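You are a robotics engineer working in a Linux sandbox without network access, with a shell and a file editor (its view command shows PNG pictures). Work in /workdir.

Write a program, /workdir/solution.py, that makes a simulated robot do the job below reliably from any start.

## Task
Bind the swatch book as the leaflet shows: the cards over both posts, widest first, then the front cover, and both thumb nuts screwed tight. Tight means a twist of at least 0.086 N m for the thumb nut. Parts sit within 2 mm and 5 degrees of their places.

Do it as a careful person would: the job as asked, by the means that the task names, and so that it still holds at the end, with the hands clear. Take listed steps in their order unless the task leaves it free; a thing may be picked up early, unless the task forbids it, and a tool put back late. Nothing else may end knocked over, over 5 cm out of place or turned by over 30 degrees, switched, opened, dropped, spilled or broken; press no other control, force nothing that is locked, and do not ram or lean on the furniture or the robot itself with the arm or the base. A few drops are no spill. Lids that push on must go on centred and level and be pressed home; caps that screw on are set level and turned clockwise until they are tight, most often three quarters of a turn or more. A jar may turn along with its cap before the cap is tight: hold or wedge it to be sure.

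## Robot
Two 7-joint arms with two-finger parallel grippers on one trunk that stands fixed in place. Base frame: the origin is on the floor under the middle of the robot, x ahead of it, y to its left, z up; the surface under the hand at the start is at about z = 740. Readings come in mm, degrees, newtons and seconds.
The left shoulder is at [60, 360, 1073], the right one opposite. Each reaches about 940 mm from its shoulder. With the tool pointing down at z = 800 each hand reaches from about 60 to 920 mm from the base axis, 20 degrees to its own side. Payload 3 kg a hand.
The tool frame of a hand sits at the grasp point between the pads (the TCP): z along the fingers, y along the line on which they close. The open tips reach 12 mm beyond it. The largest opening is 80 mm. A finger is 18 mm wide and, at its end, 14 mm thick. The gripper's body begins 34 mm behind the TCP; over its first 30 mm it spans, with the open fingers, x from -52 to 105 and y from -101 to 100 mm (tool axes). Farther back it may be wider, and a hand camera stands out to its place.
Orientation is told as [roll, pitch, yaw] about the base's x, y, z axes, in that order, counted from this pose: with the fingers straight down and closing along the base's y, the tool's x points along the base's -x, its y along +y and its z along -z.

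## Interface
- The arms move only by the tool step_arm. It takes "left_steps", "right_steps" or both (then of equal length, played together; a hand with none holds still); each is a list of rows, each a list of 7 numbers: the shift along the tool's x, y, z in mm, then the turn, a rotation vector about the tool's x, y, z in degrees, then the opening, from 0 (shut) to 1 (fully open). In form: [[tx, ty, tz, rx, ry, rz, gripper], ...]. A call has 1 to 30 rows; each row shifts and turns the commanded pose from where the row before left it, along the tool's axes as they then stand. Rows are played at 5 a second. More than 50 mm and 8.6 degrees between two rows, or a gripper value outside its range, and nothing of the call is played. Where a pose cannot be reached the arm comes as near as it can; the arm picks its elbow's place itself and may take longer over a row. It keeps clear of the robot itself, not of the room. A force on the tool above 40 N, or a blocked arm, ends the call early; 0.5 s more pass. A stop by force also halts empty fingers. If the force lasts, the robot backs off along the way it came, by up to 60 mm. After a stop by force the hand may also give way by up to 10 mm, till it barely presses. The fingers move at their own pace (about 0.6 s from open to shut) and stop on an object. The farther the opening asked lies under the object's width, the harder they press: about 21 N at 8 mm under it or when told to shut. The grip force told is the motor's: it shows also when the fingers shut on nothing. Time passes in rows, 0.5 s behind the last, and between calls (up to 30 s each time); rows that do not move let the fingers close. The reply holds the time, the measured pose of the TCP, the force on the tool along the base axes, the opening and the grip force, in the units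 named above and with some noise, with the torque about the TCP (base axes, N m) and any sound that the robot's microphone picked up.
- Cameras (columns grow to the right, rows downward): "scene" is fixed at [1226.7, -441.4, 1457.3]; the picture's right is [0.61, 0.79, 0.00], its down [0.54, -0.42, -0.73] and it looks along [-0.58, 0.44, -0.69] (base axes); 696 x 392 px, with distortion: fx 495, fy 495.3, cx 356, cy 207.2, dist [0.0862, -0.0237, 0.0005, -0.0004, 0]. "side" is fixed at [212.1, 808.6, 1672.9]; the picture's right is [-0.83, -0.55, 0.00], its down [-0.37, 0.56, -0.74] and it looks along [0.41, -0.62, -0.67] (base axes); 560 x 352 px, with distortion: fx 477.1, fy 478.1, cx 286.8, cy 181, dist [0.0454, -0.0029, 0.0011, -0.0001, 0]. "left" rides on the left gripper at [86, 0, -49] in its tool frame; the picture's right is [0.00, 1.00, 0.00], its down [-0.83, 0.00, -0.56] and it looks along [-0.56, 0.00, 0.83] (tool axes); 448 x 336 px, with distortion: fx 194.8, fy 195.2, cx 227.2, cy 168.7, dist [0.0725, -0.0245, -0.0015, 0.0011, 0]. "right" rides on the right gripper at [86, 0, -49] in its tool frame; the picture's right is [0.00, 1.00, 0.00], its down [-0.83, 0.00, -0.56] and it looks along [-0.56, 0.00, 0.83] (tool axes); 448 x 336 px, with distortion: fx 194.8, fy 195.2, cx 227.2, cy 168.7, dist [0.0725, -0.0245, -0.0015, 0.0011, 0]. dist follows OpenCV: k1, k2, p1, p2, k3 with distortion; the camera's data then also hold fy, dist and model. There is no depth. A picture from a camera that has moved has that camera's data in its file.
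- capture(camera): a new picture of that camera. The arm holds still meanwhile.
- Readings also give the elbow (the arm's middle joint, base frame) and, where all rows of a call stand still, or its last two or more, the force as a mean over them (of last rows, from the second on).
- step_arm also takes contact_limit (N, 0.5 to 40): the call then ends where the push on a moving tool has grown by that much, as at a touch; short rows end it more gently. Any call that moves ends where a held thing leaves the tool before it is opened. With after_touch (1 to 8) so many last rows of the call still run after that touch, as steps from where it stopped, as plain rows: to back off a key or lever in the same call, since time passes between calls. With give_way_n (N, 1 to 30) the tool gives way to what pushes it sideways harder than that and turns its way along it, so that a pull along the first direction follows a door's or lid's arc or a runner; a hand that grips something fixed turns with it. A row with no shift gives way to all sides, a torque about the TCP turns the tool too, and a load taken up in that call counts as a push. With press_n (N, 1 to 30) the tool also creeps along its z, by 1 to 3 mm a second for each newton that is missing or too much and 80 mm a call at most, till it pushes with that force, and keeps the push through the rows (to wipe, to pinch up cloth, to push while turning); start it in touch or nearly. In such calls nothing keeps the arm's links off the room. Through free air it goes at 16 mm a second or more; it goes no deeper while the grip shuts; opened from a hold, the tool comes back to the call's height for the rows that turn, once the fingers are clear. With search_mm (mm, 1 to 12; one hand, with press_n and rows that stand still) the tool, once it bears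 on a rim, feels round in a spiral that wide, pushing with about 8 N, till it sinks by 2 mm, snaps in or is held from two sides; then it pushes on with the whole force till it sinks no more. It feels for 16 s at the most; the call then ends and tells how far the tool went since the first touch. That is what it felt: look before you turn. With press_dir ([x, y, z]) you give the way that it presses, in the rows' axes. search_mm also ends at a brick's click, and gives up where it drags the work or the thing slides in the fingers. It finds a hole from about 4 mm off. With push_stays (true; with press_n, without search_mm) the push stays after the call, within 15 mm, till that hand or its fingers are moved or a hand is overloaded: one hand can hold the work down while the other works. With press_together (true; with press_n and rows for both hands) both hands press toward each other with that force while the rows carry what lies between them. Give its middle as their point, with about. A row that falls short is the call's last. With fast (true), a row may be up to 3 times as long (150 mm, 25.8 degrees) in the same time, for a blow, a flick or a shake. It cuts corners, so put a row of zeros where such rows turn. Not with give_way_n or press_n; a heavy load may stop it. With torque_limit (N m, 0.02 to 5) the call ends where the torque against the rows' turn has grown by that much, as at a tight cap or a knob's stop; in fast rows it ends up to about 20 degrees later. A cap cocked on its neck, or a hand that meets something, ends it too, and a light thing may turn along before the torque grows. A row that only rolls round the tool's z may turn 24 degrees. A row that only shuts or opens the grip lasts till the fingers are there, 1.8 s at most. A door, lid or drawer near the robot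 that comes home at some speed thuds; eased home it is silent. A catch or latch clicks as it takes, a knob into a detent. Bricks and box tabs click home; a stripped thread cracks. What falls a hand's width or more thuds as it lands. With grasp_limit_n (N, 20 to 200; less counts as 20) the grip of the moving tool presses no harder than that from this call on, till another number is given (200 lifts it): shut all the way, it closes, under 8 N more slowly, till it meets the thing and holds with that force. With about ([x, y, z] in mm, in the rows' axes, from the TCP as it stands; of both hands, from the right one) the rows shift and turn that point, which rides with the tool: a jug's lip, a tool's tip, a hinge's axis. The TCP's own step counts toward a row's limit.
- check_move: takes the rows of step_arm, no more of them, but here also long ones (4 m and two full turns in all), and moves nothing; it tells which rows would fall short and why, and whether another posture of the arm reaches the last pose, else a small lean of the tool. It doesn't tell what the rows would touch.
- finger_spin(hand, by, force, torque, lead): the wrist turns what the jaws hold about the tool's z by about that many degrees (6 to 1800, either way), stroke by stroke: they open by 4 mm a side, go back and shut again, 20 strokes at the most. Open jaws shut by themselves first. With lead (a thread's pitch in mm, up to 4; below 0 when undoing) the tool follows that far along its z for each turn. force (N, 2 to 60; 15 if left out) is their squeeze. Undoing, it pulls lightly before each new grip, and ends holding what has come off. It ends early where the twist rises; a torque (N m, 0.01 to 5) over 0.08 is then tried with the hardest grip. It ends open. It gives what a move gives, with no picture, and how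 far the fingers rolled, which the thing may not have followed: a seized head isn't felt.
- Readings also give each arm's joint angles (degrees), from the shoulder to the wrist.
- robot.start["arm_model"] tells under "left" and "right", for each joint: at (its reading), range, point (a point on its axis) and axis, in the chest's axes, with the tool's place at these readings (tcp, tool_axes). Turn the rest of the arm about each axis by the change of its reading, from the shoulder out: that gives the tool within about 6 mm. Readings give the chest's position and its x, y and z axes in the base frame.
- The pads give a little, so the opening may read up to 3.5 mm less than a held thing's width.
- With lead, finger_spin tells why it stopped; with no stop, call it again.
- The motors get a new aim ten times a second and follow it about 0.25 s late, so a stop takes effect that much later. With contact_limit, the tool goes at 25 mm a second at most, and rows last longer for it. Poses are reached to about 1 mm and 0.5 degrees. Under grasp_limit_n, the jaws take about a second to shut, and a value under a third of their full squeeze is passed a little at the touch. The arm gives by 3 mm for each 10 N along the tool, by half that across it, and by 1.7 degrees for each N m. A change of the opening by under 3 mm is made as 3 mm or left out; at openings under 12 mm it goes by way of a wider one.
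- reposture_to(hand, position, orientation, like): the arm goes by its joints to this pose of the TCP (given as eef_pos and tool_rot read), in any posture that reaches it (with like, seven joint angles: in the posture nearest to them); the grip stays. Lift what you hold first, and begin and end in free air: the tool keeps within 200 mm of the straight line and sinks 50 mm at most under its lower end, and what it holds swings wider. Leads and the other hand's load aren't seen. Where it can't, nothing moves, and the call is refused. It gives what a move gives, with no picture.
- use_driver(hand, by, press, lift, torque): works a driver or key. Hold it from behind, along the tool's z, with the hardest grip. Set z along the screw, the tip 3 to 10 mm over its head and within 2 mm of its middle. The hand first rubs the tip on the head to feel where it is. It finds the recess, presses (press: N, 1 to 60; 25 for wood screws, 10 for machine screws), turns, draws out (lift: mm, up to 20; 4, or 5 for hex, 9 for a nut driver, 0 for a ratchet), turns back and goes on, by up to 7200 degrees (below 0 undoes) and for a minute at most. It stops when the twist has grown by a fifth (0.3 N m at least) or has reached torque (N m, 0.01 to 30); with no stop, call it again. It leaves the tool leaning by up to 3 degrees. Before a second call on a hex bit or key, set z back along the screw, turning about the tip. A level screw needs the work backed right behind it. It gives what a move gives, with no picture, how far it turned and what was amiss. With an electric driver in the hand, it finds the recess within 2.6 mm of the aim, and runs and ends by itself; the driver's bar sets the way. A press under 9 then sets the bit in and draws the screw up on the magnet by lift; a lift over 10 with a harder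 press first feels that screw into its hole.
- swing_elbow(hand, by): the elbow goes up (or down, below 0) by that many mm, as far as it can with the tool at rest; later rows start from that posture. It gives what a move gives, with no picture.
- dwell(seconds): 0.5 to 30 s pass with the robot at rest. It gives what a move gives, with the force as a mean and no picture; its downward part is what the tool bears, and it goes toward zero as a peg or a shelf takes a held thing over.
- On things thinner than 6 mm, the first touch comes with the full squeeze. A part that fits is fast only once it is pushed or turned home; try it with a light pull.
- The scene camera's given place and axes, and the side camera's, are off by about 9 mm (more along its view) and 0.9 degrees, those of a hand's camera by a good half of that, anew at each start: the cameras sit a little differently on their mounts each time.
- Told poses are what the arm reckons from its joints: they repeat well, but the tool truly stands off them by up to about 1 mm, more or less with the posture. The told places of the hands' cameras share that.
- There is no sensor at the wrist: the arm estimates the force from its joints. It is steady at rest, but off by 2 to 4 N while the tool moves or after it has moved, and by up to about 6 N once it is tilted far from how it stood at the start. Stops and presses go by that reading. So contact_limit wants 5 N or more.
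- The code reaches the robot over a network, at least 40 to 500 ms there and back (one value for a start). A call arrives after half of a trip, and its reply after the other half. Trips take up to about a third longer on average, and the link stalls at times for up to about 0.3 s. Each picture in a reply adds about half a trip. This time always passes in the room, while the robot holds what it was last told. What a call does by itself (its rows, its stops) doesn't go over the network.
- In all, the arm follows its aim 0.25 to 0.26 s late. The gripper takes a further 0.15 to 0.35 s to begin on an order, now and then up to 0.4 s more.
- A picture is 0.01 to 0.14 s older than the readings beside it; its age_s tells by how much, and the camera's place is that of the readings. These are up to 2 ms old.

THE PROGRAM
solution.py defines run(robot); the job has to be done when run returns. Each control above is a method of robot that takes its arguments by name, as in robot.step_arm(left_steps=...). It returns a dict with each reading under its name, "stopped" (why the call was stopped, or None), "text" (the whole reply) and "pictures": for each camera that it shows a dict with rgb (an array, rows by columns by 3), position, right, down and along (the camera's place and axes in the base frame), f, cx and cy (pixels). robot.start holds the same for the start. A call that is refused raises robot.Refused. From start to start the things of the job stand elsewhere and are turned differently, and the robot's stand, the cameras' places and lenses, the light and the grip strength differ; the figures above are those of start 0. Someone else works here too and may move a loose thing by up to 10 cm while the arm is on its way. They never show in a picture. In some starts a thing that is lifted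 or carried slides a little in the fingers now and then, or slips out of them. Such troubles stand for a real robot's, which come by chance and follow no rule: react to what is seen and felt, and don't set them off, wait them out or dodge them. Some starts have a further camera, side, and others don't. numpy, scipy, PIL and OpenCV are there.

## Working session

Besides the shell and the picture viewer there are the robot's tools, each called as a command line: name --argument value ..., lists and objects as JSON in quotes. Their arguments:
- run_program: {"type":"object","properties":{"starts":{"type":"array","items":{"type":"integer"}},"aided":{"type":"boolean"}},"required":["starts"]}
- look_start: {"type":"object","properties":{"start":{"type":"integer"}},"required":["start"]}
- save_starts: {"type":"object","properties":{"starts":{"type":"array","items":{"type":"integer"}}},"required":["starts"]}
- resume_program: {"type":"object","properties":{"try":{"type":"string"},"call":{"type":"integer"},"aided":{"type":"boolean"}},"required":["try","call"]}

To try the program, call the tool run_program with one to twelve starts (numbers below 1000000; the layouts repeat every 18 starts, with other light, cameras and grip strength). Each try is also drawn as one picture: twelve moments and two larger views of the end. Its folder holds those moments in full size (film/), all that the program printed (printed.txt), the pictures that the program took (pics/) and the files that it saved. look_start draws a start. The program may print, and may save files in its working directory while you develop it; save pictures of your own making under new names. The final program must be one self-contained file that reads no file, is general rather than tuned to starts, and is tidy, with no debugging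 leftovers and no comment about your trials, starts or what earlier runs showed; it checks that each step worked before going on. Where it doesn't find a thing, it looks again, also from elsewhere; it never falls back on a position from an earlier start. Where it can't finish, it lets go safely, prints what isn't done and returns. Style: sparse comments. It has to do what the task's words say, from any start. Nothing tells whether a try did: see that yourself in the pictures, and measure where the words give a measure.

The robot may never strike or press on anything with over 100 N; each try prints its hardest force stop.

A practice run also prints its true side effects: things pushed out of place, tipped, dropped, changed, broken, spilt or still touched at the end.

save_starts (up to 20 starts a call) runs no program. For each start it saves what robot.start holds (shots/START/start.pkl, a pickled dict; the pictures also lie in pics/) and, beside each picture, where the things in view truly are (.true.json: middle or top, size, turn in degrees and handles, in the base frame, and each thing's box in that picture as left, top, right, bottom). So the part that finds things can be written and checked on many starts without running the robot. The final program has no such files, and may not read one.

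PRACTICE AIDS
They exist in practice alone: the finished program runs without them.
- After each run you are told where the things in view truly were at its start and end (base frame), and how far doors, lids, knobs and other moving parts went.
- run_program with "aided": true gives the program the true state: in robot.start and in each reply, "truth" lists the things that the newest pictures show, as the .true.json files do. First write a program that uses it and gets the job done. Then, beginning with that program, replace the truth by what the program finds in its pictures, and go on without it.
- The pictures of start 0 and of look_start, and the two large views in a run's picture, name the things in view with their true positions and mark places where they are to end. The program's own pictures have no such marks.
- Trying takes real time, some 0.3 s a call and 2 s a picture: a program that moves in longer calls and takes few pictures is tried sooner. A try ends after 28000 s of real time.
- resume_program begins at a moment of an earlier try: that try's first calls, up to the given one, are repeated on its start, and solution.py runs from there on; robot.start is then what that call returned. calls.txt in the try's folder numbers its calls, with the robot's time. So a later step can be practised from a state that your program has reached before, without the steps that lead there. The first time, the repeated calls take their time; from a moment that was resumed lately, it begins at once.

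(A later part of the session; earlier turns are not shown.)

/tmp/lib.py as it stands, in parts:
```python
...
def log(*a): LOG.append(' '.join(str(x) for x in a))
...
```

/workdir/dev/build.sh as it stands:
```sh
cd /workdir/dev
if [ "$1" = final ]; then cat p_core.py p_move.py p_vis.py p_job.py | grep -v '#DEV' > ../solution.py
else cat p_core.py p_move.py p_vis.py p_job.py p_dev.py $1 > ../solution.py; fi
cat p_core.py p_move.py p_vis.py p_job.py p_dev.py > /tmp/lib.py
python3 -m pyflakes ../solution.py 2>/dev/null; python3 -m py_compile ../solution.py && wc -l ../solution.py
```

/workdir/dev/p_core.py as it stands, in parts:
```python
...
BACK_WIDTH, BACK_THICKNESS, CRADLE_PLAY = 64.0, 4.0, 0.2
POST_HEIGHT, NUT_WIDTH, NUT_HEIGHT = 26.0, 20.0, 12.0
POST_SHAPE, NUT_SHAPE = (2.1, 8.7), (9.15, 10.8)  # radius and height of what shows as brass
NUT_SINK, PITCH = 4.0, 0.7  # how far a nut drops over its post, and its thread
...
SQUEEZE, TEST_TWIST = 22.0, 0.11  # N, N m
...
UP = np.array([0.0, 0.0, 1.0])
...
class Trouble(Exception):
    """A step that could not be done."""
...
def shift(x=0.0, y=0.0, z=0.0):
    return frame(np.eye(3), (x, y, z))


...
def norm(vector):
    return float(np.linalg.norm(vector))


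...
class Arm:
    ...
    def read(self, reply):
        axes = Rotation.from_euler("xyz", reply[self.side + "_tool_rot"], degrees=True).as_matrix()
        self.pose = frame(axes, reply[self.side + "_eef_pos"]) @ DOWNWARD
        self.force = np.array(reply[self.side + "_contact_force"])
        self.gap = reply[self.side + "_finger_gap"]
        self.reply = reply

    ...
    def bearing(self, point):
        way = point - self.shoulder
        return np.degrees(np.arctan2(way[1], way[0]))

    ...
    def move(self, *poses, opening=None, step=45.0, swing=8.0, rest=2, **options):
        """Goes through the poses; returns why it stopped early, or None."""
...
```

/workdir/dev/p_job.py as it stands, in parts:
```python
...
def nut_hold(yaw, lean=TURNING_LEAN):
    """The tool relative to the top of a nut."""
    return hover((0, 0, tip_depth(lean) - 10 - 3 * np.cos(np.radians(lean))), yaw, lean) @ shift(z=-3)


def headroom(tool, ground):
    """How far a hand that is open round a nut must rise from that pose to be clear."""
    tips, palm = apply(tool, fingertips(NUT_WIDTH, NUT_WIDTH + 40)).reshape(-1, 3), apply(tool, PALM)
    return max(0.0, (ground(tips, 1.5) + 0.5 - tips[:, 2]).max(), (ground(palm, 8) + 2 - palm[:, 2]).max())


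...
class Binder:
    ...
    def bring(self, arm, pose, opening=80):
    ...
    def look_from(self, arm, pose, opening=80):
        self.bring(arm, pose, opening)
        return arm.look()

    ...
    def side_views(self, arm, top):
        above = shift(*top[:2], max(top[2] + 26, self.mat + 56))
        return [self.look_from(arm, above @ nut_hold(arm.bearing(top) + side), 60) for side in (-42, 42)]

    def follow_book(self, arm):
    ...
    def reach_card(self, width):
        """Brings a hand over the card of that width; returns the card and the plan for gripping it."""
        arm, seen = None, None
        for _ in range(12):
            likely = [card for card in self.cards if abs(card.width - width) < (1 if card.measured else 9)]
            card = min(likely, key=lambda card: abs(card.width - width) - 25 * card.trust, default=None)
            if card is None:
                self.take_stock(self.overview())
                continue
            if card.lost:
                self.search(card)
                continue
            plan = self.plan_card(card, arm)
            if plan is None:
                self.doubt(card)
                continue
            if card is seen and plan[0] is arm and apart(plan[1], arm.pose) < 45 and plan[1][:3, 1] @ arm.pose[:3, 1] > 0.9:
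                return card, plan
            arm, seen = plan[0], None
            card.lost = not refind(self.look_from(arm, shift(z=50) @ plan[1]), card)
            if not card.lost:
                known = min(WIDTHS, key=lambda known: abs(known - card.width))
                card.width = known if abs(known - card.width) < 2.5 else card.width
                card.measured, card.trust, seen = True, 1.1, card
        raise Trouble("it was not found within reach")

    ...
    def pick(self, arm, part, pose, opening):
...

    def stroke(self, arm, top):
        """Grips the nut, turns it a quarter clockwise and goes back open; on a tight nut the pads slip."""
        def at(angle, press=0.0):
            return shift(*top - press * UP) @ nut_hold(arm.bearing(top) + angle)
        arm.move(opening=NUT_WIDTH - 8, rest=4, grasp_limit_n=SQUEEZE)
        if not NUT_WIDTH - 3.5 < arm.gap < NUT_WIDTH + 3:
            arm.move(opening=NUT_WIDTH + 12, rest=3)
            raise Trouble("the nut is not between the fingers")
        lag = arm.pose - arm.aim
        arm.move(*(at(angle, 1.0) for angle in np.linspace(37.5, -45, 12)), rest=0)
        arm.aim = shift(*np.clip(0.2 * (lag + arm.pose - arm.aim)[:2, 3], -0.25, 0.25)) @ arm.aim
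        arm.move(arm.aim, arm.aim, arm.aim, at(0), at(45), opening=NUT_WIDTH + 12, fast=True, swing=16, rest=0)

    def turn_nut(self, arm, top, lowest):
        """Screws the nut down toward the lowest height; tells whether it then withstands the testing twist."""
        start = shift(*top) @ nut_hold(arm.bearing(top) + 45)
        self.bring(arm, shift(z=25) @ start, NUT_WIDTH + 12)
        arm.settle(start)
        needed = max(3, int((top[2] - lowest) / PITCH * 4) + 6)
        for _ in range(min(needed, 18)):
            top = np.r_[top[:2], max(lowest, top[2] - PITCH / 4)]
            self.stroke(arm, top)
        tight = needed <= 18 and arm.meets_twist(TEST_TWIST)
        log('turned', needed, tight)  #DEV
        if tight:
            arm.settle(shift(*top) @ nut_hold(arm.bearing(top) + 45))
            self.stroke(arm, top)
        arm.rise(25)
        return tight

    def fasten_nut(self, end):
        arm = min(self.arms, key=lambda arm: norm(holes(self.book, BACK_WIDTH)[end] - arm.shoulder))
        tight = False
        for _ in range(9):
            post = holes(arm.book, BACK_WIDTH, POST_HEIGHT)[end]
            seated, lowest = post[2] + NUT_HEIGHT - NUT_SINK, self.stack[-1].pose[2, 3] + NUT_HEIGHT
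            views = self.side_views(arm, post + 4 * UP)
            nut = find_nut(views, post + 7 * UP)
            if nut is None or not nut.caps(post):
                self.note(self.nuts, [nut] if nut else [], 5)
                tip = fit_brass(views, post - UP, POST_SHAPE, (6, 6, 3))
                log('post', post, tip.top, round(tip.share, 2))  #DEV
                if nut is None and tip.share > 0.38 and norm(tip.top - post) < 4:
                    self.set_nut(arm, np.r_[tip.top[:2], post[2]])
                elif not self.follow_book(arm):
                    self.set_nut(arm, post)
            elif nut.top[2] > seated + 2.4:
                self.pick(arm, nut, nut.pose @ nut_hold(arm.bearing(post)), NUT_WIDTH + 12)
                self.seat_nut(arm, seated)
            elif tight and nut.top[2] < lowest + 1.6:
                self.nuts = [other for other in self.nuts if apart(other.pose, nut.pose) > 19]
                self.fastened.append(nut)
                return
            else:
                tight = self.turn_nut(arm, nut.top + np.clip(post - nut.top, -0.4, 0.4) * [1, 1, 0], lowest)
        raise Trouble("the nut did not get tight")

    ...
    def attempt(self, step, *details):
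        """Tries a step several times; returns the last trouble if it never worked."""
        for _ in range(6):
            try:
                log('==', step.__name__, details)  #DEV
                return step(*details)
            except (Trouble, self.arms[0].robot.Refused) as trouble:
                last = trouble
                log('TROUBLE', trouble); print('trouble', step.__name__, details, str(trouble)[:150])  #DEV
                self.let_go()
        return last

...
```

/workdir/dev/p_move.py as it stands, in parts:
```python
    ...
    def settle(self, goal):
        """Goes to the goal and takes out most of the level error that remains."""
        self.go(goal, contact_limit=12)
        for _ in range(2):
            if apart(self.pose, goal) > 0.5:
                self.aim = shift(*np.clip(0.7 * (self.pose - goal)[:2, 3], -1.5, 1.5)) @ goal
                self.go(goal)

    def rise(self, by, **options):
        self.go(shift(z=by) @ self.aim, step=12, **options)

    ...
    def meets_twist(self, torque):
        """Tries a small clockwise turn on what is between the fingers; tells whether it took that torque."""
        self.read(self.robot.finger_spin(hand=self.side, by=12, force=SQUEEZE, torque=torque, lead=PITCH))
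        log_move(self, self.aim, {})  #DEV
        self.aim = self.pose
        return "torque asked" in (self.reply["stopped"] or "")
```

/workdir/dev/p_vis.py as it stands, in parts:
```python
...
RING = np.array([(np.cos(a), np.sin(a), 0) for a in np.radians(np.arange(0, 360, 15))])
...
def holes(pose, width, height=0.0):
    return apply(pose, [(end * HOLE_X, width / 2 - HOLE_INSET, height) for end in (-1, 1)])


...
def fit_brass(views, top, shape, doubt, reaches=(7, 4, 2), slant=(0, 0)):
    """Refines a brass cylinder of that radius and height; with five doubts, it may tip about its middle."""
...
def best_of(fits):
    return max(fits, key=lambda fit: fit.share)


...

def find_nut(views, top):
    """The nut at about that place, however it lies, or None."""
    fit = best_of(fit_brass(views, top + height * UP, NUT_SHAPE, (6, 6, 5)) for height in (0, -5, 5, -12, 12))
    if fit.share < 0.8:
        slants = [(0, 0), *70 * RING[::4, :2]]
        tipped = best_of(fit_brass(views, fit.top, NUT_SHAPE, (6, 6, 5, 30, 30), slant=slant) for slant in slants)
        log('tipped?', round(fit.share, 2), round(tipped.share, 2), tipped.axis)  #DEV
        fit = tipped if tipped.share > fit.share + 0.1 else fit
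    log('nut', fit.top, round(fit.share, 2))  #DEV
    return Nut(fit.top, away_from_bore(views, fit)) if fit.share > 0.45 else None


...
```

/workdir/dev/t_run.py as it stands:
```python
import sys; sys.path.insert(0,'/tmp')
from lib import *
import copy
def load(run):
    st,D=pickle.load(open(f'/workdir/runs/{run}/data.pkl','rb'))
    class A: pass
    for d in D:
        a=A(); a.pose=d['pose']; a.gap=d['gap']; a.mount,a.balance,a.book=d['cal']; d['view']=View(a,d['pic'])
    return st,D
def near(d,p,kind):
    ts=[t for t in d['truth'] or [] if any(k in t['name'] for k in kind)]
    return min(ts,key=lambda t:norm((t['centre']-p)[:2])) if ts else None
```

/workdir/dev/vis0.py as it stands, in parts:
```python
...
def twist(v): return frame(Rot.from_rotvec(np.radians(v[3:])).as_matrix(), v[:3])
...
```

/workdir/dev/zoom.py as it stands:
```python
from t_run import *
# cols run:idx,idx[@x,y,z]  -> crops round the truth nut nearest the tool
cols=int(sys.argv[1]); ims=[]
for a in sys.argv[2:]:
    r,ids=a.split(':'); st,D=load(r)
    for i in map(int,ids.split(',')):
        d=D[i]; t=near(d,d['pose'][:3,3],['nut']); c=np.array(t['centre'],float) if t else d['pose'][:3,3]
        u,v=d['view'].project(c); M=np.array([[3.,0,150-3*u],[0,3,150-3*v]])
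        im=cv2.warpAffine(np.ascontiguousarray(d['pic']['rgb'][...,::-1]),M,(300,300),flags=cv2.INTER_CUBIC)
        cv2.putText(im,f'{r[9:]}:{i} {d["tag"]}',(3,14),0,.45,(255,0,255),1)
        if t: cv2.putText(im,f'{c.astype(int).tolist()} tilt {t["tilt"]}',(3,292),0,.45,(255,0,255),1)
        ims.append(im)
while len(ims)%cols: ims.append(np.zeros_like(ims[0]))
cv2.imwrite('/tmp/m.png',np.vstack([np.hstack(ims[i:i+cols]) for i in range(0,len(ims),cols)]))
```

```bash
cd /workdir; awk '/== fasten_nut/{f=1} f' runs/023_start47/log.txt | cut -c1-200 | sed -n 1,75p
```

```text
== fasten_nut (0,)
   . l 301.0 [809.2, 47.4, 810.3] [0.0, -16.1, -64.6] e [ 0.  -0.3  0.2] F [-0.8, -1.7, 1.0] g 60.5 0.0 E [372, 283, 1134]
   . l 302.0 [809.2, 47.3, 810.3] [0.0, -16.1, -64.5] e [ 0.  -0.4  0.2] F [-0.8, -1.8, 1.2] g 60.5 0.0 E [372, 283, 1134]
# 45 side_views
   . l 305.9 [808.7, 46.1, 810.1] [-0.1, -16.3, 19.4] e [-0.  -0.6  0. ] F [-0.8, 1.1, 0.5] g 60.5 0.0 E [344, 212, 1139]
# 46 side_views
tipped? 0.12 0.19 [ 0.36 -0.93  0.06]
nut [803.48  45.79 773.83] 0.12
post [809.53  46.98 775.99] [809.74  46.14 775.17] 0.62
plan nut 34.4 left [-0.8 -0.3 4.1 h22.3 r0.0 p-16.0] 0.0 [0. 0. 1.]
   . l 310.2 [677.0, 40.4, 856.4] [0.0, 12.0, -27.4] e [-0.1 -0.7  0.4] F [-0.8, -0.9, 0.9] g 80.0 0.0 E [324, 242, 1225]
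# 47 look_down
   . l 314.5 [675.7, 40.9, 806.5] [0.1, -16.0, -69.3] e [ 0.4 -0.7  0.4] F [-0.9, -0.2, 2.1] g 60.1 0.0 E [334, 306, 1242]
# 48 side_views
   . l 318.4 [674.9, 39.8, 805.8] [-0.1, -16.1, 14.4] e [ 0.1 -0.8 -0.3] F [-0.5, 0.5, 0.3] g 60.1 0.0 E [271, 181, 1246]
# 49 side_views
nut [675.08  41.31 757.97] 0.85
bore 0.97
plan nut 19.4 left [-0.8 -0.3 4.1 h22.3 r0.0 p-16.0] 0.0 [0. 0. 1.]
   . l 321.2 [674.9, 40.9, 807.3] [-0.2, -16.1, 22.4] e [ 0.6 -0.1  0.2] F [-0.3, -1.0, 0.7] g 33.5 0.1 E [267, 173, 1244]
   . l 323.3 [674.5, 40.2, 779.9] [-0.2, -16.1, 22.4] e [ 0.2 -0.8 -0.2] F [-0.6, -0.7, 1.0] g 33.5 0.2 E [275, 168, 1227]
   . l 324.6 [674.4, 41.0, 780.0] [-0.2, -16.1, 22.4] e [ 0.1  0.  -0.1] F [-0.8, -0.7, 1.1] g 33.5 0.0 E [275, 168, 1227]
   . l 326.9 [674.3, 41.2, 762.3] [-0.2, -16.1, 22.4] e [-0.   0.2  0.2] F [-1.1, 0.2, 2.0] g 33.5 0.1 E [280, 165, 1216]
   . l 329.1 [674.3, 41.2, 762.3] [-0.2, -16.1, 22.4] e [-0.   0.2  0.2] F [-1.1, 0.1, 2.3] g 19.2 21.2 E [280, 165, 1216]
   . l 330.5 [674.7, 41.6, 804.5] [0.2, -16.2, 22.2] e [ 0.4  0.6 -2.6] F [-0.3, -1.6, 0.9] g 13.6 0.0 E [267, 172, 1242] stopped in row 4 (left hand): the held thing left the tool; the commanded pose
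TROUBLE the left arm was stopped: stopped in row 4 (left hand): the held thing left the tool; the commanded pose is now the measured one
   . l 332.1 [674.8, 41.3, 804.8] [0.2, -16.2, 22.2] e [ 0.1 -0.3  0.3] F [-0.3, -1.0, 0.8] g 33.5 0.1 E [267, 172, 1242]
   . l 333.5 [674.7, 42.0, 825.8] [0.2, -16.2, 22.2] e [0.  0.4 0.1] F [-1.0, -0.6, 0.8] g 33.5 0.0 E [261, 177, 1254]
== fasten_nut (0,)
   . l 337.7 [809.6, 47.7, 809.8] [0.0, -16.0, -64.8] e [ 0.4 -0.  -0.3] F [-0.6, 0.7, 0.7] g 59.5 0.0 E [370, 277, 1134]
# 50 side_views
   . l 341.6 [808.5, 46.4, 810.2] [0.1, -16.2, 19.1] e [-0.2 -0.3  0.1] F [-0.5, -0.8, 2.0] g 59.5 0.1 E [339, 204, 1138]
# 51 side_views
tipped? 0.11 0.17 [ 0.32 -0.94 -0.15]
nut [802.18  48.71 774.86] 0.11
post [809.53  46.98 775.99] [810.17  47.23 775.38] 0.61
plan nut 34.4 left [-0.8 -0.3 4.1 h22.4 r0.0 p-16.0] 0.0 [0. 0. 1.]
   . l 345.7 [675.0, 42.2, 856.4] [-0.1, 12.0, -27.4] e [-0.4  0.3  0.4] F [0.2, -2.9, 1.8] g 79.4 0.1 E [318, 233, 1228]
# 52 look_down
   . l 349.9 [675.6, 41.9, 806.6] [0.1, -16.1, -69.2] e [0.2 0.5 0.5] F [-0.9, 0.3, 2.6] g 59.5 0.1 E [329, 294, 1246]
# 53 side_views
   . l 353.8 [674.9, 40.2, 806.4] [0.2, -16.2, 14.5] e [ 0.  -0.3  0.3] F [0.0, -0.3, 1.3] g 59.5 0.1 E [264, 170, 1243]
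# 54 side_views
nut [675.03  41.11 758.05] 0.91
bore 0.98
plan nut 19.4 left [-0.8 -0.3 4.1 h22.4 r0.0 p-16.0] 0.0 [0. 0. 1.]
   . l 356.6 [674.2, 41.0, 807.5] [0.0, -16.1, 22.5] e [-0.1  0.2  0.3] F [-0.3, 0.4, 1.8] g 31.6 0.1 E [257, 159, 1239]
   . l 358.6 [674.4, 41.0, 780.4] [0.0, -16.1, 22.5] e [0.1 0.2 0.2] F [-1.0, -0.9, 1.5] g 31.6 0.0 E [265, 154, 1222]
   . l 360.8 [674.2, 40.9, 762.4] [0.0, -16.1, 22.5] e [-0.1  0.1  0.2] F [-0.1, -0.3, 1.5] g 31.6 0.1 E [270, 151, 1211]
   . l 363.2 [674.2, 40.9, 762.4] [0.0, -16.1, 22.5] e [-0.1  0.1  0.2] F [0.0, 0.0, 1.5] g 18.9 21.6 E [270, 151, 1211]
   . l 364.6 [674.6, 40.5, 807.4] [0.0, -16.1, 22.5] e [ 0.3 -0.3  0.3] F [-0.1, 0.2, 0.5] g 13.3 0.0 E [257, 159, 1238] stopped in row 5 (left hand): the held thing left the tool; the commanded pose 
TROUBLE the left arm was stopped: stopped in row 5 (left hand): the held thing left the tool; the commanded pose is now the measured one
   . l 366.0 [674.5, 40.7, 807.3] [0.0, -16.1, 22.5] e [-0.1  0.2 -0.1] F [-0.3, 0.2, 0.4] g 34.4 0.1 E [257, 159, 1238]
   . l 367.4 [674.9, 40.9, 826.1] [0.0, -16.1, 22.5] e [0.3 0.4 0. ] F [0.4, 0.1, 1.5] g 34.4 0.0 E [252, 163, 1249]
== fasten_nut (0,)
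   . l 371.6 [809.2, 48.1, 809.9] [-0.1, -16.2, -64.6] e [ 0.   0.4 -0.2] F [-1.8, 0.8, 0.0] g 60.5 0.1 E [367, 269, 1138]
# 55 side_views
   . l 375.5 [808.5, 46.4, 810.1] [-0.2, -16.1, 19.4] e [-0.2 -0.3  0. ] F [0.1, 1.0, 1.1] g 60.5 0.0 E [336, 196, 1136]
# 56 side_views
tipped? 0.09 0.15 [ 0.21 -0.13  0.97]
nut [803.66  45.5  773.04] 0.09
post [809.53  46.98 775.99] [810.03  46.17 775.16] 0.69
plan nut 34.4 left [-0.8 -0.3 4.1 h22.3 r0.0 p-16.0] 0.0 [0. 0. 1.]
   . l 379.8 [675.3, 40.8, 856.1] [0.1, 12.1, -27.5] e [-0.1 -0.   0.1] F [-0.5, -2.1, 2.4] g 80.0 0.0 E [311, 218, 1227]
# 57 look_down
   . l 384.1 [673.1, 34.6, 806.9] [0.2, -16.1, -70.0] e [-0.1 -0.3  0.8] F [-2.1, 0.3, 0.7] g 60.1 0.1 E [322, 274, 1249]
# 58 side_views
   . l 388.1 [672.9, 33.4, 806.1] [-0.1, -16.3, 13.9] e [ 0.3 -0.5  0. ] F [-0.1, -0.2, 1.0] g 60.1 0.1 E [254, 155, 1237]
# 59 side_views
nut [673.    34.49 758.07] 0.85
bore 0.98
plan nut 19.3 left [-0.8 -0.3 4.1 h22.3 r0.0 p-16.0] 0.0 [0. 0. 1.]
   . l 390.9 [672.2, 34.2, 807.1] [0.0, -15.8, 22.3] e [-0.   0.  -0.1] F [0.0, -0.4, 1.6] g 31.9 0.1 E [249, 148, 1233]
   . l 393.0 [672.0, 34.6, 780.3] [0.0, -15.8, 22.3] e [-0.2  0.4  0.1] F [-0.8, -0.6, 0.8] g 31.9 0.2 E [257, 143, 1217]
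   . l 395.1 [672.5, 34.4, 762.2] [0.0, -15.8, 22.3] e [0.3 0.2 0. ] F [-1.0, 0.3, 1.6] g 31.9 0.0 E [263, 141, 1205]
```

```bash
cd /workdir; grep -B1 -E '^turned' runs/023_start48/log.txt | grep -v '^--' | sed -E 's/\[[-0-9., ]*\]//g' | cut -c1-330; for s in 46 47 49; do grep -B1 -E '^turned' runs/023_start$s/log.txt | grep -v '^--' | sed -E 's/\[[-0-9., ]*\]//g' | cut -c1-260; done
```

```text
   . l 555.4   e  F  g 31.8 0.0 E 
turned 26 False
   . l 651.7   e  F  g 31.1 0.1 E  fingers rolled: 12.0 strokes: 1
turned 9 False
   . l 704.9   e  F  g 31.1 0.1 E  fingers rolled: 12.0 strokes: 2
turned 3 False
   . l 759.1   e  F  g 31.1 0.0 E  fingers rolled: 12.0 strokes: 2
turned 3 False
   . l 811.0   e  F  g 31.1 0.0 E  fingers rolled: 12.0 strokes: 2
turned 3 False
   . l 865.1   e  F  g 31.1 0.0 E  fingers rolled: 12.0 strokes: 2
turned 3 False
   . l 926.8   e  F  g 30.3 0.1 E  fingers rolled: 1.0 strokes: 2 stopped: the twist at the wrist rose to the torque asked for
turned 4 True
   . r 1169.6   e  F  g 32.2 0.2 E 
turned 27 False
   . r 1262.8   e  F  g 30.3 0.1 E  fingers rolled: 1.0 strokes: 2 stopped: the twist at the wrist rose to the torque asked for
turned 8 True
   . l 458.8   e  F  g 32.0 0.1 E 
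turned 28 False
   . l 557.9   e  F  g 30.9 0.0 E  fingers rolled: 2.0 strokes: 2 stopped: the twist at the wrist rose to the torque asked for
turned 9 True
   . r 778.2   e  F  g 32.0 0.1 E 
turned 25 False
   . r 868.8   e  F  g 30.9 0.0 E  fingers rolled: 1.0 strokes: 2 stopped: the twist at the wrist rose to the torque asked for
turned 8 True
   . l 697.0   e  F  g 32.2 0.1 E 
turned 26 False
   . l 791.0   e  F  g 31.0 0.0 E  fingers rolled: 1.0 strokes: 2 stopped: the twist at the wrist rose to the torque asked for
turned 8 True
   . r 1073.2   e  F  g 32.2 0.0 E 
turned 26 False
   . r 1147.7   e  F  g 31.0 0.1 E  fingers rolled: 1.0 strokes: 2 stopped: the twist at the wrist rose to the torque asked for
turned 6 True
   . l 488.3   e  F  g 32.3 0.1 E 
turned 26 False
   . l 584.6   e  F  g 31.2 0.0 E  fingers rolled: 1.0 strokes: 2 stopped: the twist at the wrist rose to the torque asked for
turned 9 True
   . r 857.2   e  F  g 32.3 0.1 E 
turned 27 False
   . r 960.1   e  F  g 31.2 0.0 E  fingers rolled: 1.0 strokes: 2 stopped: the twist at the wrist rose to the torque asked for
turned 9 True
```

```bash
cd /workdir/dev; cat > /tmp/a.py <<'E'
from t_run import *
for run in ['023_start48','023_start47']:
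    st,D=load(run)
    for i,d in enumerate(D):
        if d['tag'] in('side_views','held_nut'):
            t=near(d,d['pose'][:3,3],['nut'])
            if t and norm((t['centre']-d['pose'][:3,3])[:2])<15: print(run[9:],i,d['tag'][:4],t['centre'],t['yaw'],t['tilt'])
E
PYTHONPATH=. python3 /tmp/a.py | awk '{k=$4$5$6$7$8; if(k!=p)print; p=k}'
```

```text
Traceback (most recent call last):
  File "/tmp/a.py", line 1, in <module>
    from t_run import *
  File "/workdir/dev/t_run.py", line 2, in <module>
    from lib import *
  File "/tmp/lib.py", line 6, in <module>
    import cv2
ModuleNotFoundError: No module named 'cv2'
```

```bash
cd /workdir/dev; cat > t_yaw.py <<'E'
from t_run import *
for run in sys.argv[1:]:
    st,D=load(run); p=None
    for i,d in enumerate(D):
        if d['tag'] in('side_views','held_nut'):
            t=near(d,d['pose'][:3,3],['nut'])
            if t and norm((t['centre']-d['pose'][:3,3])[:2])<15 and (t['centre'],t['yaw'])!=p:
                p=(t['centre'],t['yaw']); print(run[9:],i,d['tag'][:4],t['centre'],t['yaw'],t['tilt'])
E
python3 t_yaw.py 023_start48; grep -n 'rolled' ../runs/023_start48/log.txt | cut -c1-200
```

```text
48 43 side [625.0, 42.0, 752.0] -90.0 0
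48 48 side [639.0, 28.0, 752.0] -141.0 0
48 53 side [594.0, 25.0, 752.0] -64.0 0
48 55 held [760.0, 48.0, 797.0] -65.0 0
48 56 held [760.0, 47.0, 778.0] -65.0 0
48 59 side [760.0, 47.0, 775.0] 125.0 0
48 61 side [760.0, 46.0, 774.0] -99.0 0
48 63 side [760.0, 47.0, 774.0] -100.0 0
48 65 side [760.0, 47.0, 774.0] -101.0 0
48 67 side [760.0, 47.0, 774.0] -102.0 0
48 69 side [760.0, 47.0, 774.0] -103.0 0
48 71 side [760.0, 47.0, 774.0] -105.0 0
48 76 side [625.0, -52.0, 752.0] -90.0 0
48 78 held [759.0, -57.0, 797.0] -90.0 0
48 79 held [759.0, -56.0, 782.0] -90.0 0
48 80 held [760.0, -57.0, 778.0] -82.0 0
48 83 side [760.0, -57.0, 775.0] 96.0 0
48 85 side [760.0, -57.0, 774.0] -121.0 0
399:   . l 651.7 [758.8, 46.6, 783.2] [2.9, -15.6, 8.6] e [-0.4 -0.  -0.9] F [0.8, 0.5, 1.5] g 31.1 0.1 E [329, 207, 1178] fingers rolled: 12.0 strokes: 1
421:   . l 704.9 [759.9, 45.6, 784.9] [3.6, -15.4, 7.6] e [ 0.2 -0.6  0.8] F [1.1, -0.4, 2.3] g 31.1 0.1 E [327, 203, 1176] fingers rolled: 12.0 strokes: 2
443:   . l 759.1 [758.5, 46.4, 783.8] [3.2, -15.4, 8.7] e [-0.9 -0.3 -0.3] F [1.4, -0.4, 0.7] g 31.1 0.0 E [325, 201, 1177] fingers rolled: 12.0 strokes: 2
464:   . l 811.0 [759.7, 46.2, 784.0] [3.4, -15.9, 9.4] e [ 0.3 -0.8 -0.1] F [1.4, -0.9, 1.1] g 31.1 0.0 E [324, 198, 1176] fingers rolled: 12.0 strokes: 2
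486:   . l 865.1 [758.9, 46.2, 783.8] [3.0, -15.3, 8.9] e [-0.5 -0.9 -0.3] F [1.2, 0.5, 1.6] g 31.1 0.0 E [325, 199, 1176] fingers rolled: 12.0 strokes: 2
512:   . l 926.8 [758.7, 46.5, 784.9] [0.8, -16.1, 17.6] e [-0.6 -0.5  0.8] F [0.4, 0.1, 1.3] g 30.3 0.1 E [321, 193, 1177] fingers rolled: 1.0 strokes: 2 stopped: the twist at the wrist rose to the t
664:   . r 1262.8 [759.6, -58.0, 783.8] [0.2, -15.8, 66.8] e [-0.  -0.3 -0.3] F [2.3, -2.7, 0.2] g 30.3 0.1 E [370, -319, 1166] fingers rolled: 1.0 strokes: 2 stopped: the twist at the wrist rose to t
```

```bash
cd /workdir; sed -n '385,425p;500,520p' runs/023_start48/log.txt | sed -E 's/ E \[[-0-9, ]*\]//' | cut -c1-170; echo; sed -n 655,670p runs/023_start48/log.txt | sed -E 's/ E \[[-0-9, ]*\]//' | cut -c1-170
```

```text
   . l 609.8 [759.4, 47.6, 783.3] [0.0, -15.9, -69.1] e [-0.2 -0.1  0.2] F [1.2, -0.6, 2.2] g 18.9 21.7
   . l 612.7 [758.9, 46.2, 784.1] [-0.4, -16.2, 21.2] e [-0.3 -0.4  0. ] F [0.4, 0.2, 0.1] g 31.8 0.0
   . l 614.8 [758.7, 46.0, 783.8] [-0.2, -16.0, 21.0] e [-0.5 -0.6 -0.3] F [-0.7, 0.9, 1.9] g 18.9 21.8
   . l 617.9 [759.4, 47.9, 783.0] [0.0, -16.0, -69.2] e [-0.2  0.2 -0.1] F [1.2, 0.0, 1.1] g 18.9 22.3
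   . l 620.6 [759.2, 47.2, 783.6] [-0.2, -15.8, 21.1] e [ 0.   0.6 -0.5] F [0.6, 1.2, 0.9] g 31.8 0.0
   . l 622.9 [758.7, 46.0, 783.7] [-0.2, -15.8, 20.9] e [-0.5 -0.6 -0.4] F [0.8, 0.6, 1.4] g 18.9 22.3
   . l 626.0 [759.5, 47.2, 782.8] [0.0, -16.5, -69.1] e [-0.1 -0.5 -0.3] F [2.9, -0.5, 2.1] g 19.2 22.6
   . l 629.1 [758.5, 46.5, 783.6] [-0.4, -16.1, 21.1] e [-0.7 -0.1 -0.5] F [1.3, 0.1, 0.6] g 32.2 0.1
   . l 631.2 [759.1, 46.4, 783.9] [-0.3, -16.1, 21.0] e [-0.1 -0.2 -0.2] F [2.4, -0.2, 0.1] g 19.2 21.3
   . l 634.3 [759.7, 47.2, 782.8] [-0.2, -16.2, -69.2] e [ 0.1 -0.5 -0.3] F [0.8, -1.1, 2.0] g 19.2 21.9
   . l 637.1 [758.7, 46.2, 783.6] [-0.3, -15.8, 21.1] e [-0.5 -0.4 -0.5] F [-0.1, 1.8, 0.0] g 32.2 0.1
   . l 639.4 [758.6, 46.4, 783.5] [-0.2, -15.8, 20.8] e [-0.6 -0.2 -0.6] F [0.0, 0.9, -0.1] g 19.2 21.4
   . l 642.5 [759.2, 47.6, 782.9] [0.0, -16.4, -69.4] e [-0.4 -0.1 -0.2] F [2.7, -0.7, 1.8] g 19.2 21.6
   . l 645.5 [758.5, 46.0, 784.0] [-0.4, -15.8, 21.1] e [-0.7 -0.6 -0.1] F [-0.4, -0.5, 1.6] g 32.2 0.0
   . l 651.7 [758.8, 46.6, 783.2] [2.9, -15.6, 8.6] e [-0.4 -0.  -0.9] F [0.8, 0.5, 1.5] g 31.1 0.1 fingers rolled: 12.0 strokes: 1
turned 9 False
   . l 653.4 [758.7, 46.6, 808.4] [2.9, -15.6, 8.6] e [-0.1  0.   0.2] F [-0.5, 0.3, 1.2] g 31.1 0.2
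   . l 657.5 [759.9, 48.0, 810.0] [0.0, -16.1, -66.3] e [ 0.3 -0.1 -0.1] F [0.7, -1.3, 2.3] g 59.9 0.0
# 61 side_views
   . l 661.6 [759.0, 46.9, 810.6] [0.4, -15.9, 17.7] e [-0.1 -0.2  0.5] F [1.5, -1.2, 1.1] g 59.9 0.1
# 62 side_views
tipped? 0.79 0.75 [-0.77  0.46  0.44]
nut [760.85  46.11 779.21] 0.79
bore 0.97
   . l 665.0 [759.3, 46.0, 808.5] [0.4, -15.9, 20.8] e [-0.4 -0.2  0.2] F [0.0, 1.1, 0.4] g 32.2 0.1
   . l 667.0 [759.6, 45.7, 783.5] [0.4, -15.9, 20.8] e [-0.1 -0.5  0.2] F [0.0, 0.0, -0.1] g 32.2 0.0
   . l 668.3 [759.7, 46.7, 783.5] [0.4, -15.9, 20.8] e [0.  0.5 0.2] F [-0.1, -0.2, -0.5] g 32.2 0.0
   . l 670.4 [759.8, 46.5, 783.5] [0.4, -15.9, 20.8] e [0.1 0.3 0.2] F [-0.4, 0.4, -0.4] g 19.2 19.6
   . l 673.5 [760.2, 47.2, 783.0] [0.0, -15.8, -69.3] e [ 0.  -0.1 -0.1] F [1.4, -2.4, 1.6] g 19.2 22.3
   . l 676.3 [760.3, 46.6, 784.5] [0.0, -15.8, 21.1] e [0.6 0.4 0.4] F [-0.5, 1.2, 0.9] g 32.2 0.0
   . l 678.4 [759.8, 46.4, 784.8] [0.0, -15.9, 20.9] e [0.1 0.2 0.7] F [0.7, 0.0, 1.6] g 19.2 22.1
   . l 681.5 [760.0, 47.3, 783.2] [-0.2, -15.9, -69.2] e [-0.2  0.   0.1] F [0.9, -2.4, 0.2] g 19.2 21.8
   . l 684.4 [759.6, 46.2, 784.4] [0.0, -15.8, 21.2] e [-0.1 -0.   0.3] F [1.0, 1.0, 2.6] g 32.2 0.1
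   . l 686.6 [759.5, 45.9, 784.5] [0.1, -15.8, 20.8] e [-0.2 -0.3  0.4] F [0.9, 1.1, 2.9] g 19.2 21.1
   . l 689.7 [760.2, 47.0, 783.1] [-0.1, -15.7, -69.0] e [ 0.  -0.3  0. ] F [0.0, 1.7, 2.1] g 19.2 21.7
   . l 692.4 [759.6, 46.1, 784.7] [-0.1, -15.7, 21.0] e [-0.1 -0.1  0.6] F [0.0, 1.5, 1.8] g 32.2 0.1
   . l 704.9 [759.9, 45.6, 784.9] [3.6, -15.4, 7.6] e [ 0.2 -0.6  0.8] F [1.1, -0.4, 2.3] g 31.1 0.1 fingers rolled: 12.0 strokes: 2
turned 3 False
   . l 706.6 [759.2, 46.0, 809.1] [3.6, -15.4, 7.6] e [-0.7  0.4 -0.8] F [0.5, 0.5, 1.2] g 31.1 0.1
   . l 710.7 [759.5, 48.4, 810.2] [0.1, -15.8, -66.2] e [-0.1  0.3  0.1] F [0.4, -1.6, 1.4] g 59.9 0.1
# 63 side_views
   . l 883.9 [758.8, 46.7, 783.8] [0.0, -15.9, 21.1] e [-0.5 -0.3  0.2] F [1.1, -2.1, 2.4] g 19.2 21.7
   . l 887.0 [759.4, 48.5, 783.2] [0.0, -15.8, -68.8] e [-0.4  0.4  0.1] F [2.4, -1.7, 2.3] g 19.2 22.1
   . l 889.9 [759.3, 47.2, 784.3] [-0.2, -16.1, 21.2] e [-0.   0.2  0.2] F [0.6, 1.5, 0.9] g 32.2 0.1
   . l 892.2 [759.2, 46.9, 784.2] [-0.1, -16.1, 20.9] e [-0.1 -0.1  0.1] F [1.6, 1.3, 1.3] g 19.2 21.0
   . l 895.3 [760.0, 48.2, 783.1] [0.0, -16.0, -68.9] e [0.2 0.1 0. ] F [1.6, -0.6, 0.7] g 19.2 21.5
   . l 898.4 [759.2, 46.8, 784.4] [0.0, -15.8, 21.3] e [-0.1 -0.2  0.3] F [0.9, 0.2, 0.6] g 32.2 0.1
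   . l 900.6 [759.1, 46.5, 784.2] [0.1, -15.8, 21.0] e [-0.2 -0.5  0.1] F [-0.1, 0.5, 0.5] g 19.2 21.6
   . l 903.7 [760.0, 47.8, 783.1] [0.0, -15.9, -69.2] e [ 0.2 -0.3  0. ] F [1.7, -1.2, 1.2] g 19.2 21.6
   . l 906.7 [758.6, 46.6, 783.8] [0.1, -15.9, 20.9] e [-0.7 -0.4 -0.3] F [1.0, 1.0, -0.2] g 32.2 0.0
   . l 908.8 [758.5, 46.6, 784.0] [0.0, -15.9, 20.8] e [-0.8 -0.4 -0.1] F [1.2, 0.9, -0.2] g 19.2 21.1
   . l 911.9 [759.5, 48.3, 783.2] [0.1, -15.9, -69.1] e [-0.3  0.2  0.1] F [1.4, 1.2, 0.6] g 19.2 21.1
   . l 914.8 [759.4, 47.3, 784.2] [-0.2, -16.1, 21.3] e [0.1 0.3 0.1] F [0.9, 0.6, 1.5] g 32.2 0.1
   . l 926.8 [758.7, 46.5, 784.9] [0.8, -16.1, 17.6] e [-0.6 -0.5  0.8] F [0.4, 0.1, 1.3] g 30.3 0.1 fingers rolled: 1.0 strokes: 2 stopped: the twist at the wrist rose t
turned 4 True
   . l 928.1 [760.0, 46.3, 784.0] [0.3, -15.9, 21.0] e [ 0.7 -0.7 -0.1] F [0.7, 1.2, 1.6] g 30.3 0.0
   . l 929.4 [758.8, 47.5, 784.3] [0.3, -15.9, 21.0] e [-0.5  0.5  0.2] F [1.3, 0.3, 1.1] g 30.3 0.0
   . l 930.7 [759.6, 47.0, 784.3] [0.3, -15.9, 21.0] e [0.3 0.  0.2] F [2.4, -0.6, 0.2] g 30.3 0.1
   . l 932.7 [759.6, 46.9, 784.4] [0.3, -15.9, 21.0] e [ 0.3 -0.1  0.3] F [2.9, -0.9, 0.0] g 19.2 20.5
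   . l 935.8 [759.9, 48.1, 782.9] [-0.3, -16.0, -68.9] e [ 0.1  0.  -0.2] F [1.8, -0.5, 1.7] g 19.2 20.3
   . l 938.7 [759.4, 47.2, 783.7] [0.0, -15.8, 21.4] e [ 0.1  0.2 -0.4] F [1.2, 0.0, 1.8] g 32.2 0.1
   . l 940.4 [759.0, 46.8, 808.9] [0.1, -15.8, 21.0] e [-0.3 -0.2 -0.2] F [1.3, -1.0, 0.0] g 32.2 0.1

   . r 1228.6 [759.6, -57.6, 784.4] [-0.2, -15.9, 68.3] e [-0.   0.1  0.3] F [1.1, -4.4, 0.4] g 19.2 21.8
   . r 1231.7 [759.4, -57.2, 784.2] [0.0, -16.3, -22.1] e [ 0.3 -0.6  1.1] F [2.0, -3.8, 1.9] g 19.2 21.5
   . r 1234.5 [759.2, -57.8, 783.9] [-0.1, -15.7, 68.4] e [-0.4 -0.1 -0.2] F [0.2, -2.2, -0.4] g 32.2 0.1
   . r 1236.8 [759.7, -57.3, 784.0] [0.0, -15.8, 68.2] e [ 0.1  0.4 -0.1] F [0.9, -2.4, 1.3] g 19.2 21.9
   . r 1239.9 [758.7, -56.9, 783.5] [0.0, -16.1, -21.9] e [-0.4 -0.3  0.4] F [2.0, -2.9, -0.1] g 19.2 21.3
   . r 1242.8 [759.1, -58.1, 783.7] [0.0, -15.7, 68.2] e [-0.5 -0.4 -0.4] F [-0.3, -3.1, -1.0] g 32.2 0.0
   . r 1244.9 [759.3, -57.8, 784.1] [0.0, -15.7, 68.2] e [-0.3 -0.1  0. ] F [0.3, -2.9, -0.2] g 19.2 22.0
   . r 1248.0 [758.6, -56.9, 783.5] [-0.4, -16.4, -21.7] e [-0.5 -0.3  0.4] F [0.8, -1.1, 0.4] g 19.2 21.5
   . r 1251.0 [759.4, -58.2, 783.3] [-0.4, -15.8, 68.4] e [-0.2 -0.5 -0.8] F [0.3, -0.7, -2.6] g 31.8 0.0
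   . r 1262.8 [759.6, -58.0, 783.8] [0.2, -15.8, 66.8] e [-0.  -0.3 -0.3] F [2.3, -2.7, 0.2] g 30.3 0.1 fingers rolled: 1.0 strokes: 2 stopped: the twist at the wrist ros
turned 8 True
   . r 1264.1 [759.5, -57.8, 784.0] [-0.3, -15.9, 68.5] e [-0.1 -0.1 -0.1] F [0.3, -2.7, -0.6] g 33.3 0.0
   . r 1266.4 [759.6, -57.9, 784.1] [-0.3, -16.0, 68.5] e [-0.  -0.2  0. ] F [0.8, -2.3, -0.7] g 18.9 21.3
   . r 1269.5 [758.8, -57.1, 784.1] [0.2, -16.4, -21.5] e [-0.3 -0.5  1. ] F [2.5, -1.4, 1.9] g 19.2 22.1
   . r 1272.4 [759.9, -57.9, 785.2] [-0.5, -16.0, 68.7] e [ 0.3 -0.2  1.1] F [-0.6, -1.8, -2.0] g 31.8 0.1
   . r 1274.0 [760.0, -58.1, 809.3] [-0.4, -16.0, 68.3] e [ 0.4 -0.4  0.2] F [0.2, -1.6, -1.8] g 31.8 0.1
```

```bash
cd /workdir/dev; python3 - <<'E'
import re
p='p_vis.py'; s=open(p).read()
s=s.replace('''def find_nut(views, top):
    """The nut at about that place, however it lies, or None."""
    fit = best_of(fit_brass(views, top + height * UP, NUT_SHAPE, (6, 6, 5)) for height in (0, -5, 5, -12, 12))
    if fit.share < 0.8:
''','''def must_be_level(book, top):
    """Whether a nut that has its top there is over a post or flat on the mat."""
    over_post = min(norm((top - post)[:2]) for post in holes(book, BACK_WIDTH)) < 3
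    return over_post or top[2] < book[2, 3] - BACK_THICKNESS + NUT_HEIGHT + 1


def find_nut(views, top):
    """The nut at about that place, however it lies, or None."""
    fit = best_of(fit_brass(views, top + height * UP, NUT_SHAPE, (6, 6, 5)) for height in (0, -5, 5, -12, 12))
    if fit.share < (0.45 if must_be_level(views[0].arm.book, fit.top) else 0.75):
''')
open(p,'w').write(s)
p='p_job.py'; s=open(p).read()
old=s[s.index('    def turn_nut('):s.index('    def fasten_nut(')]
new='''    def turn_nut(self, arm, top, lowest):
        """Screws the nut down toward the lowest height; tells whether it then withstands the testing twist."""
        self.bring(arm, shift(z=25) @ around(arm, top, 45), NUT_WIDTH + 12)
        arm.settle(around(arm, top, 45))
        needed, tight = max(3, int((top[2] - lowest) / PITCH * 4) + 6), False
        for _ in range(min(needed, 18)):
            top = np.r_[top[:2], max(lowest, top[2] - PITCH / 4)]
            self.stroke(arm, top)
        for angle in (45, 30):  # the pads may slide off a corner of the knurl
            if needed <= 18 and not tight:
                arm.settle(around(arm, top, angle))
                tight = arm.meets_twist(TEST_TWIST)
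        log('turned', needed, tight)  #DEV
        if tight:
            arm.settle(around(arm, top, 45))
            self.stroke(arm, top)
        arm.rise(25)
        return tight

'''
s=s.replace(old,new)
old=s[s.index('    def stroke('):s.index('    def turn_nut(')]
new='''    def stroke(self, arm, top):
        """Grips the nut, turns it a quarter clockwise and goes back open; on a tight nut the pads slip."""
        arm.move(opening=NUT_WIDTH - 8, rest=4, grasp_limit_n=SQUEEZE)
        if not NUT_WIDTH - 3.5 < arm.gap < NUT_WIDTH + 3:
            arm.move(opening=NUT_WIDTH + 12, rest=3)
            raise Trouble("the nut is not between the fingers")
        lag = arm.pose - arm.aim
        arm.move(*(around(arm, top - UP, angle) for angle in np.linspace(37.5, -45, 12)), rest=0)
        arm.aim = shift(*np.clip(0.2 * (lag + arm.pose - arm.aim)[:2, 3], -0.25, 0.25)) @ arm.aim
        back = [arm.aim] * 3 + [around(arm, top, angle) for angle in (0, 45)]
        arm.move(*back, opening=NUT_WIDTH + 12, fast=True, swing=16, rest=0)

'''
s=s.replace(old,new)
s=s.replace('''def headroom(tool, ground):''','''def around(arm, top, angle):
    """The tool at a nut, turned by the angle from the way that the arm points."""
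    return shift(*top) @ nut_hold(arm.bearing(top) + angle)


def headroom(tool, ground):''')
s=s.replace('''        above = shift(*top[:2], max(top[2] + 26, self.mat + 56))
        return [self.look_from(arm, above @ nut_hold(arm.bearing(top) + side), 60) for side in (-42, 42)]
''','''        above = np.r_[top[:2], max(top[2] + 26, self.mat + 56)]
        return [self.look_from(arm, around(arm, above, angle), 60) for angle in (-42, 42)]
''')
s=s.replace("self.pick(arm, nut, nut.pose @ nut_hold(arm.bearing(post)), NUT_WIDTH + 12)","self.pick(arm, nut, around(arm, nut.top, 0), NUT_WIDTH + 12)")
s=s.replace('''        for _ in range(6):
            try:''','''        for _ in range(12):
            try:''')
open(p,'w').write(s)
E
sh build.sh
ls ../runs/0{12,13,14,16,20,23}*/data.pkl | xargs -n1 dirname | xargs -n1 basename | xargs -P 6 -n 1 python3 t_nut2.py 2>&1 | cut -c1-170
```

```text
1379 ../solution.py
013_start9 0 / 0 plain; min bore None max share on empty None
2 90 ([697.0, -82.0, 756.0], 0) => [697. -82. 756.] 9 ['tipped? 0.59 0.74', 'bore 0.99'] 1.4
013_start2 3 / 4 plain; min bore 0.99 max share on empty 0.19
014_start19 10 / 10 plain; min bore 0.98 max share on empty 0.16
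012_start3 10 / 10 plain; min bore 0.98 max share on empty 0.15
012_start0 10 / 10 plain; min bore 0.98 max share on empty 0.12
1 112 ([757.0, 139.0, 756.0], 2) => [757. 139. 757.] 0 ['tipped? 0.7 0.77 ', 'bore 0.99'] 1.2
1 184 False => [815. 146. 778.] 0 ['bore 0.99'] 0.4
1 189 ([814.0, 29.0, 781.0], 3) => [815.  29. 781.] 0 ['bore 0.99'] 0.5
013_start1 9 / 12 plain; min bore 0.99 max share on empty 0.36
014_start22 10 / 10 plain; min bore 0.97 max share on empty 0.1
014_start20 21 / 21 plain; min bore 0.97 max share on empty 0.08
014_start23 10 / 10 plain; min bore 0.97 max share on empty 0.12
014_start25 10 / 10 plain; min bore 0.97 max share on empty 0.14
014_start27 11 / 11 plain; min bore 0.96 max share on empty 0.1
016_start19 10 / 10 plain; min bore 0.99 max share on empty 0.11
016_start20 10 / 10 plain; min bore 0.97 max share on empty 0.16
32 71 ([758.0, 139.0, 758.0], 13) => [758. 138. 759.] 15 ['tipped? 0.46 0.62', 'bore 0.98'] 1.4
32 79 ([751.0, 109.0, 756.0], 2) => [751. 108. 757.] 0 ['tipped? 0.71 0.7 ', 'bore 0.98'] 1.3
32 84 ([758.0, 140.0, 758.0], 13) => [758. 138. 759.] 0 ['tipped? 0.59 0.67', 'bore 0.98'] 1.5
32 92 ([758.0, 140.0, 758.0], 12) => [757. 139. 759.] 17 ['tipped? 0.45 0.66', 'bore 0.98'] 1.5
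020_start32 4 / 8 plain; min bore 0.99 max share on empty 0.11
43 76 ([697.0, 129.0, 756.0], 180) => [697. 129. 755.] 180 ['bore 0.12'] 0.4
43 81 ([758.0, 154.0, 778.0], 140) => [758. 154. 778.] 120 ['tipped? 0.36 0.66', 'bore 0.46'] 1.5
43 91 ([749.0, 146.0, 777.0], 28) => [749. 146. 777.] 25 ['tipped? 0.51 0.78', 'bore 1.0'] 1.4
43 96 ([754.0, 178.0, 759.0], 87) => [753. 178. 760.] 91 ['tipped? 0.48 0.58', 'bore 0.05'] 1.5
020_start43 4 / 8 plain; min bore 0.98 max share on empty 0.08
34 76 ([746.0, 99.0, 774.0], 0) => [747. 100. 773.] 64 ['tipped? 0.55 0.7 ', 'bore 0.8'] 1.3
34 87 ([709.0, 60.0, 758.0], 18) => [709.  61. 758.] 62 ['tipped? 0.5 0.6 [', 'bore 0.99'] 1.5
34 100 ([780.0, 101.0, 759.0], 92) => None None ['tipped? 0.24 0.32'] 1.4
34 103 ([715.0, 101.0, 760.0], 29) => [714. 101. 761.] 24 ['tipped? 0.45 0.59', 'bore 0.97'] 1.4
020_start34 4 / 8 plain; min bore 0.98 max share on empty 0.17
45 119 ([754.0, -6.0, 760.0], 92) => [754.  -6. 759.] 89 ['tipped? 0.44 0.59', 'bore 0.98'] 1.6
020_start45 8 / 9 plain; min bore 0.98 max share on empty 0.18
023_start46 10 / 10 plain; min bore 0.96 max share on empty 0.11
47 71 ([762.0, 29.0, 759.0], 25) => [762.  29. 760.] 74 ['tipped? 0.43 0.54', 'bore 0.98'] 0.6
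023_start47 15 / 16 plain; min bore 0.96 max share on empty 0.23
023_start49 11 / 11 plain; min bore 0.96 max share on empty 0.15
023_start48 13 / 13 plain; min bore 0.97 max share on empty 0.15
```

```bash
cd /workdir/dev; grep -n "must_be_level" p_vis.py | head -3; grep -n "def around" p_job.py; cat > t_tip.py <<'E'
from t_run import *
cases={'013_start2':[90],'020_start32':[71,84,92],'020_start43':[81,91,96],'020_start34':[76,87,100,103],'020_start45':[119],'023_start47':[71]}
for run,ids in cases.items():
    st,D=load(run)
    for i in ids:
        t=near(D[i],D[i]['pose'][:3,3],['nut']); v=[D[i]['view'],D[i+1]['view']]
        top=np.array(t['centre'])+6*UP
        fit=best_of(fit_brass(v,top+h*UP,NUT_SHAPE,(6,6,5)) for h in (0,-5,5))
        out=[fit_brass(v,fit.top,NUT_SHAPE,(6,6,5,30,30),slant=s) for s in [(0,0),*25*RING[::6,:2],*90*RING[:12:3,:2]]]
        print(run[9:],i,t['tilt'],round(fit.share,2),' '.join(f'{np.degrees(np.arccos(abs(f.axis[2]))):.0f}:{f.share:.2f}' for f in out))
E
python3 t_tip.py; python3 zoom.py 4 023_start47:71,72 020_start34:76,77,87,88,100,101
```

```text
397:def must_be_level(book, top):
406:    if fit.share < (0.45 if must_be_level(views[0].arm.book, fit.top) else 0.75):
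31:def around(arm, top, angle):
2 90 0 0.59 9:0.74 10:0.73 8:0.72 9:0.72 10:0.69 71:0.51 74:0.64 73:0.56 78:0.38
32 71 13 0.46 17:0.65 17:0.64 15:0.59 21:0.59 22:0.60 79:0.39 73:0.53 79:0.48 76:0.48
32 84 13 0.45 18:0.66 17:0.69 17:0.66 23:0.66 19:0.67 87:0.43 74:0.53 85:0.53 77:0.49
32 92 12 0.46 17:0.66 16:0.73 16:0.70 18:0.64 16:0.70 79:0.35 74:0.53 83:0.59 80:0.48
43 81 140 0.45 4:0.43 10:0.44 16:0.48 41:0.64 29:0.47 74:0.52 66:0.60 86:0.54 63:0.54
43 91 28 0.5 25:0.78 24:0.81 3:0.52 26:0.81 28:0.81 76:0.56 84:0.54 89:0.65 79:0.55
43 96 87 0.5 4:0.51 4:0.51 7:0.46 13:0.44 38:0.62 87:0.65 64:0.55 90:0.46 75:0.47
34 76 0 0.62 3:0.56 2:0.57 2:0.61 5:0.59 6:0.62 75:0.52 67:0.64 73:0.64 87:0.49
34 87 18 0.49 13:0.58 12:0.55 7:0.46 17:0.57 24:0.67 86:0.51 72:0.52 71:0.43 82:0.47
34 100 92 0.39 17:0.50 19:0.52 12:0.48 20:0.45 21:0.52 76:0.42 73:0.41 89:0.46 64:0.47
34 103 29 0.46 24:0.58 24:0.54 21:0.55 22:0.61 25:0.60 72:0.58 83:0.45 85:0.48 83:0.52
45 119 92 0.42 30:0.40 34:0.51 6:0.40 22:0.53 33:0.41 82:0.44 82:0.42 82:0.54 88:0.50
47 71 25 0.49 15:0.48 13:0.47 12:0.50 20:0.56 24:0.45 87:0.55 88:0.44 78:0.44 83:0.46
```

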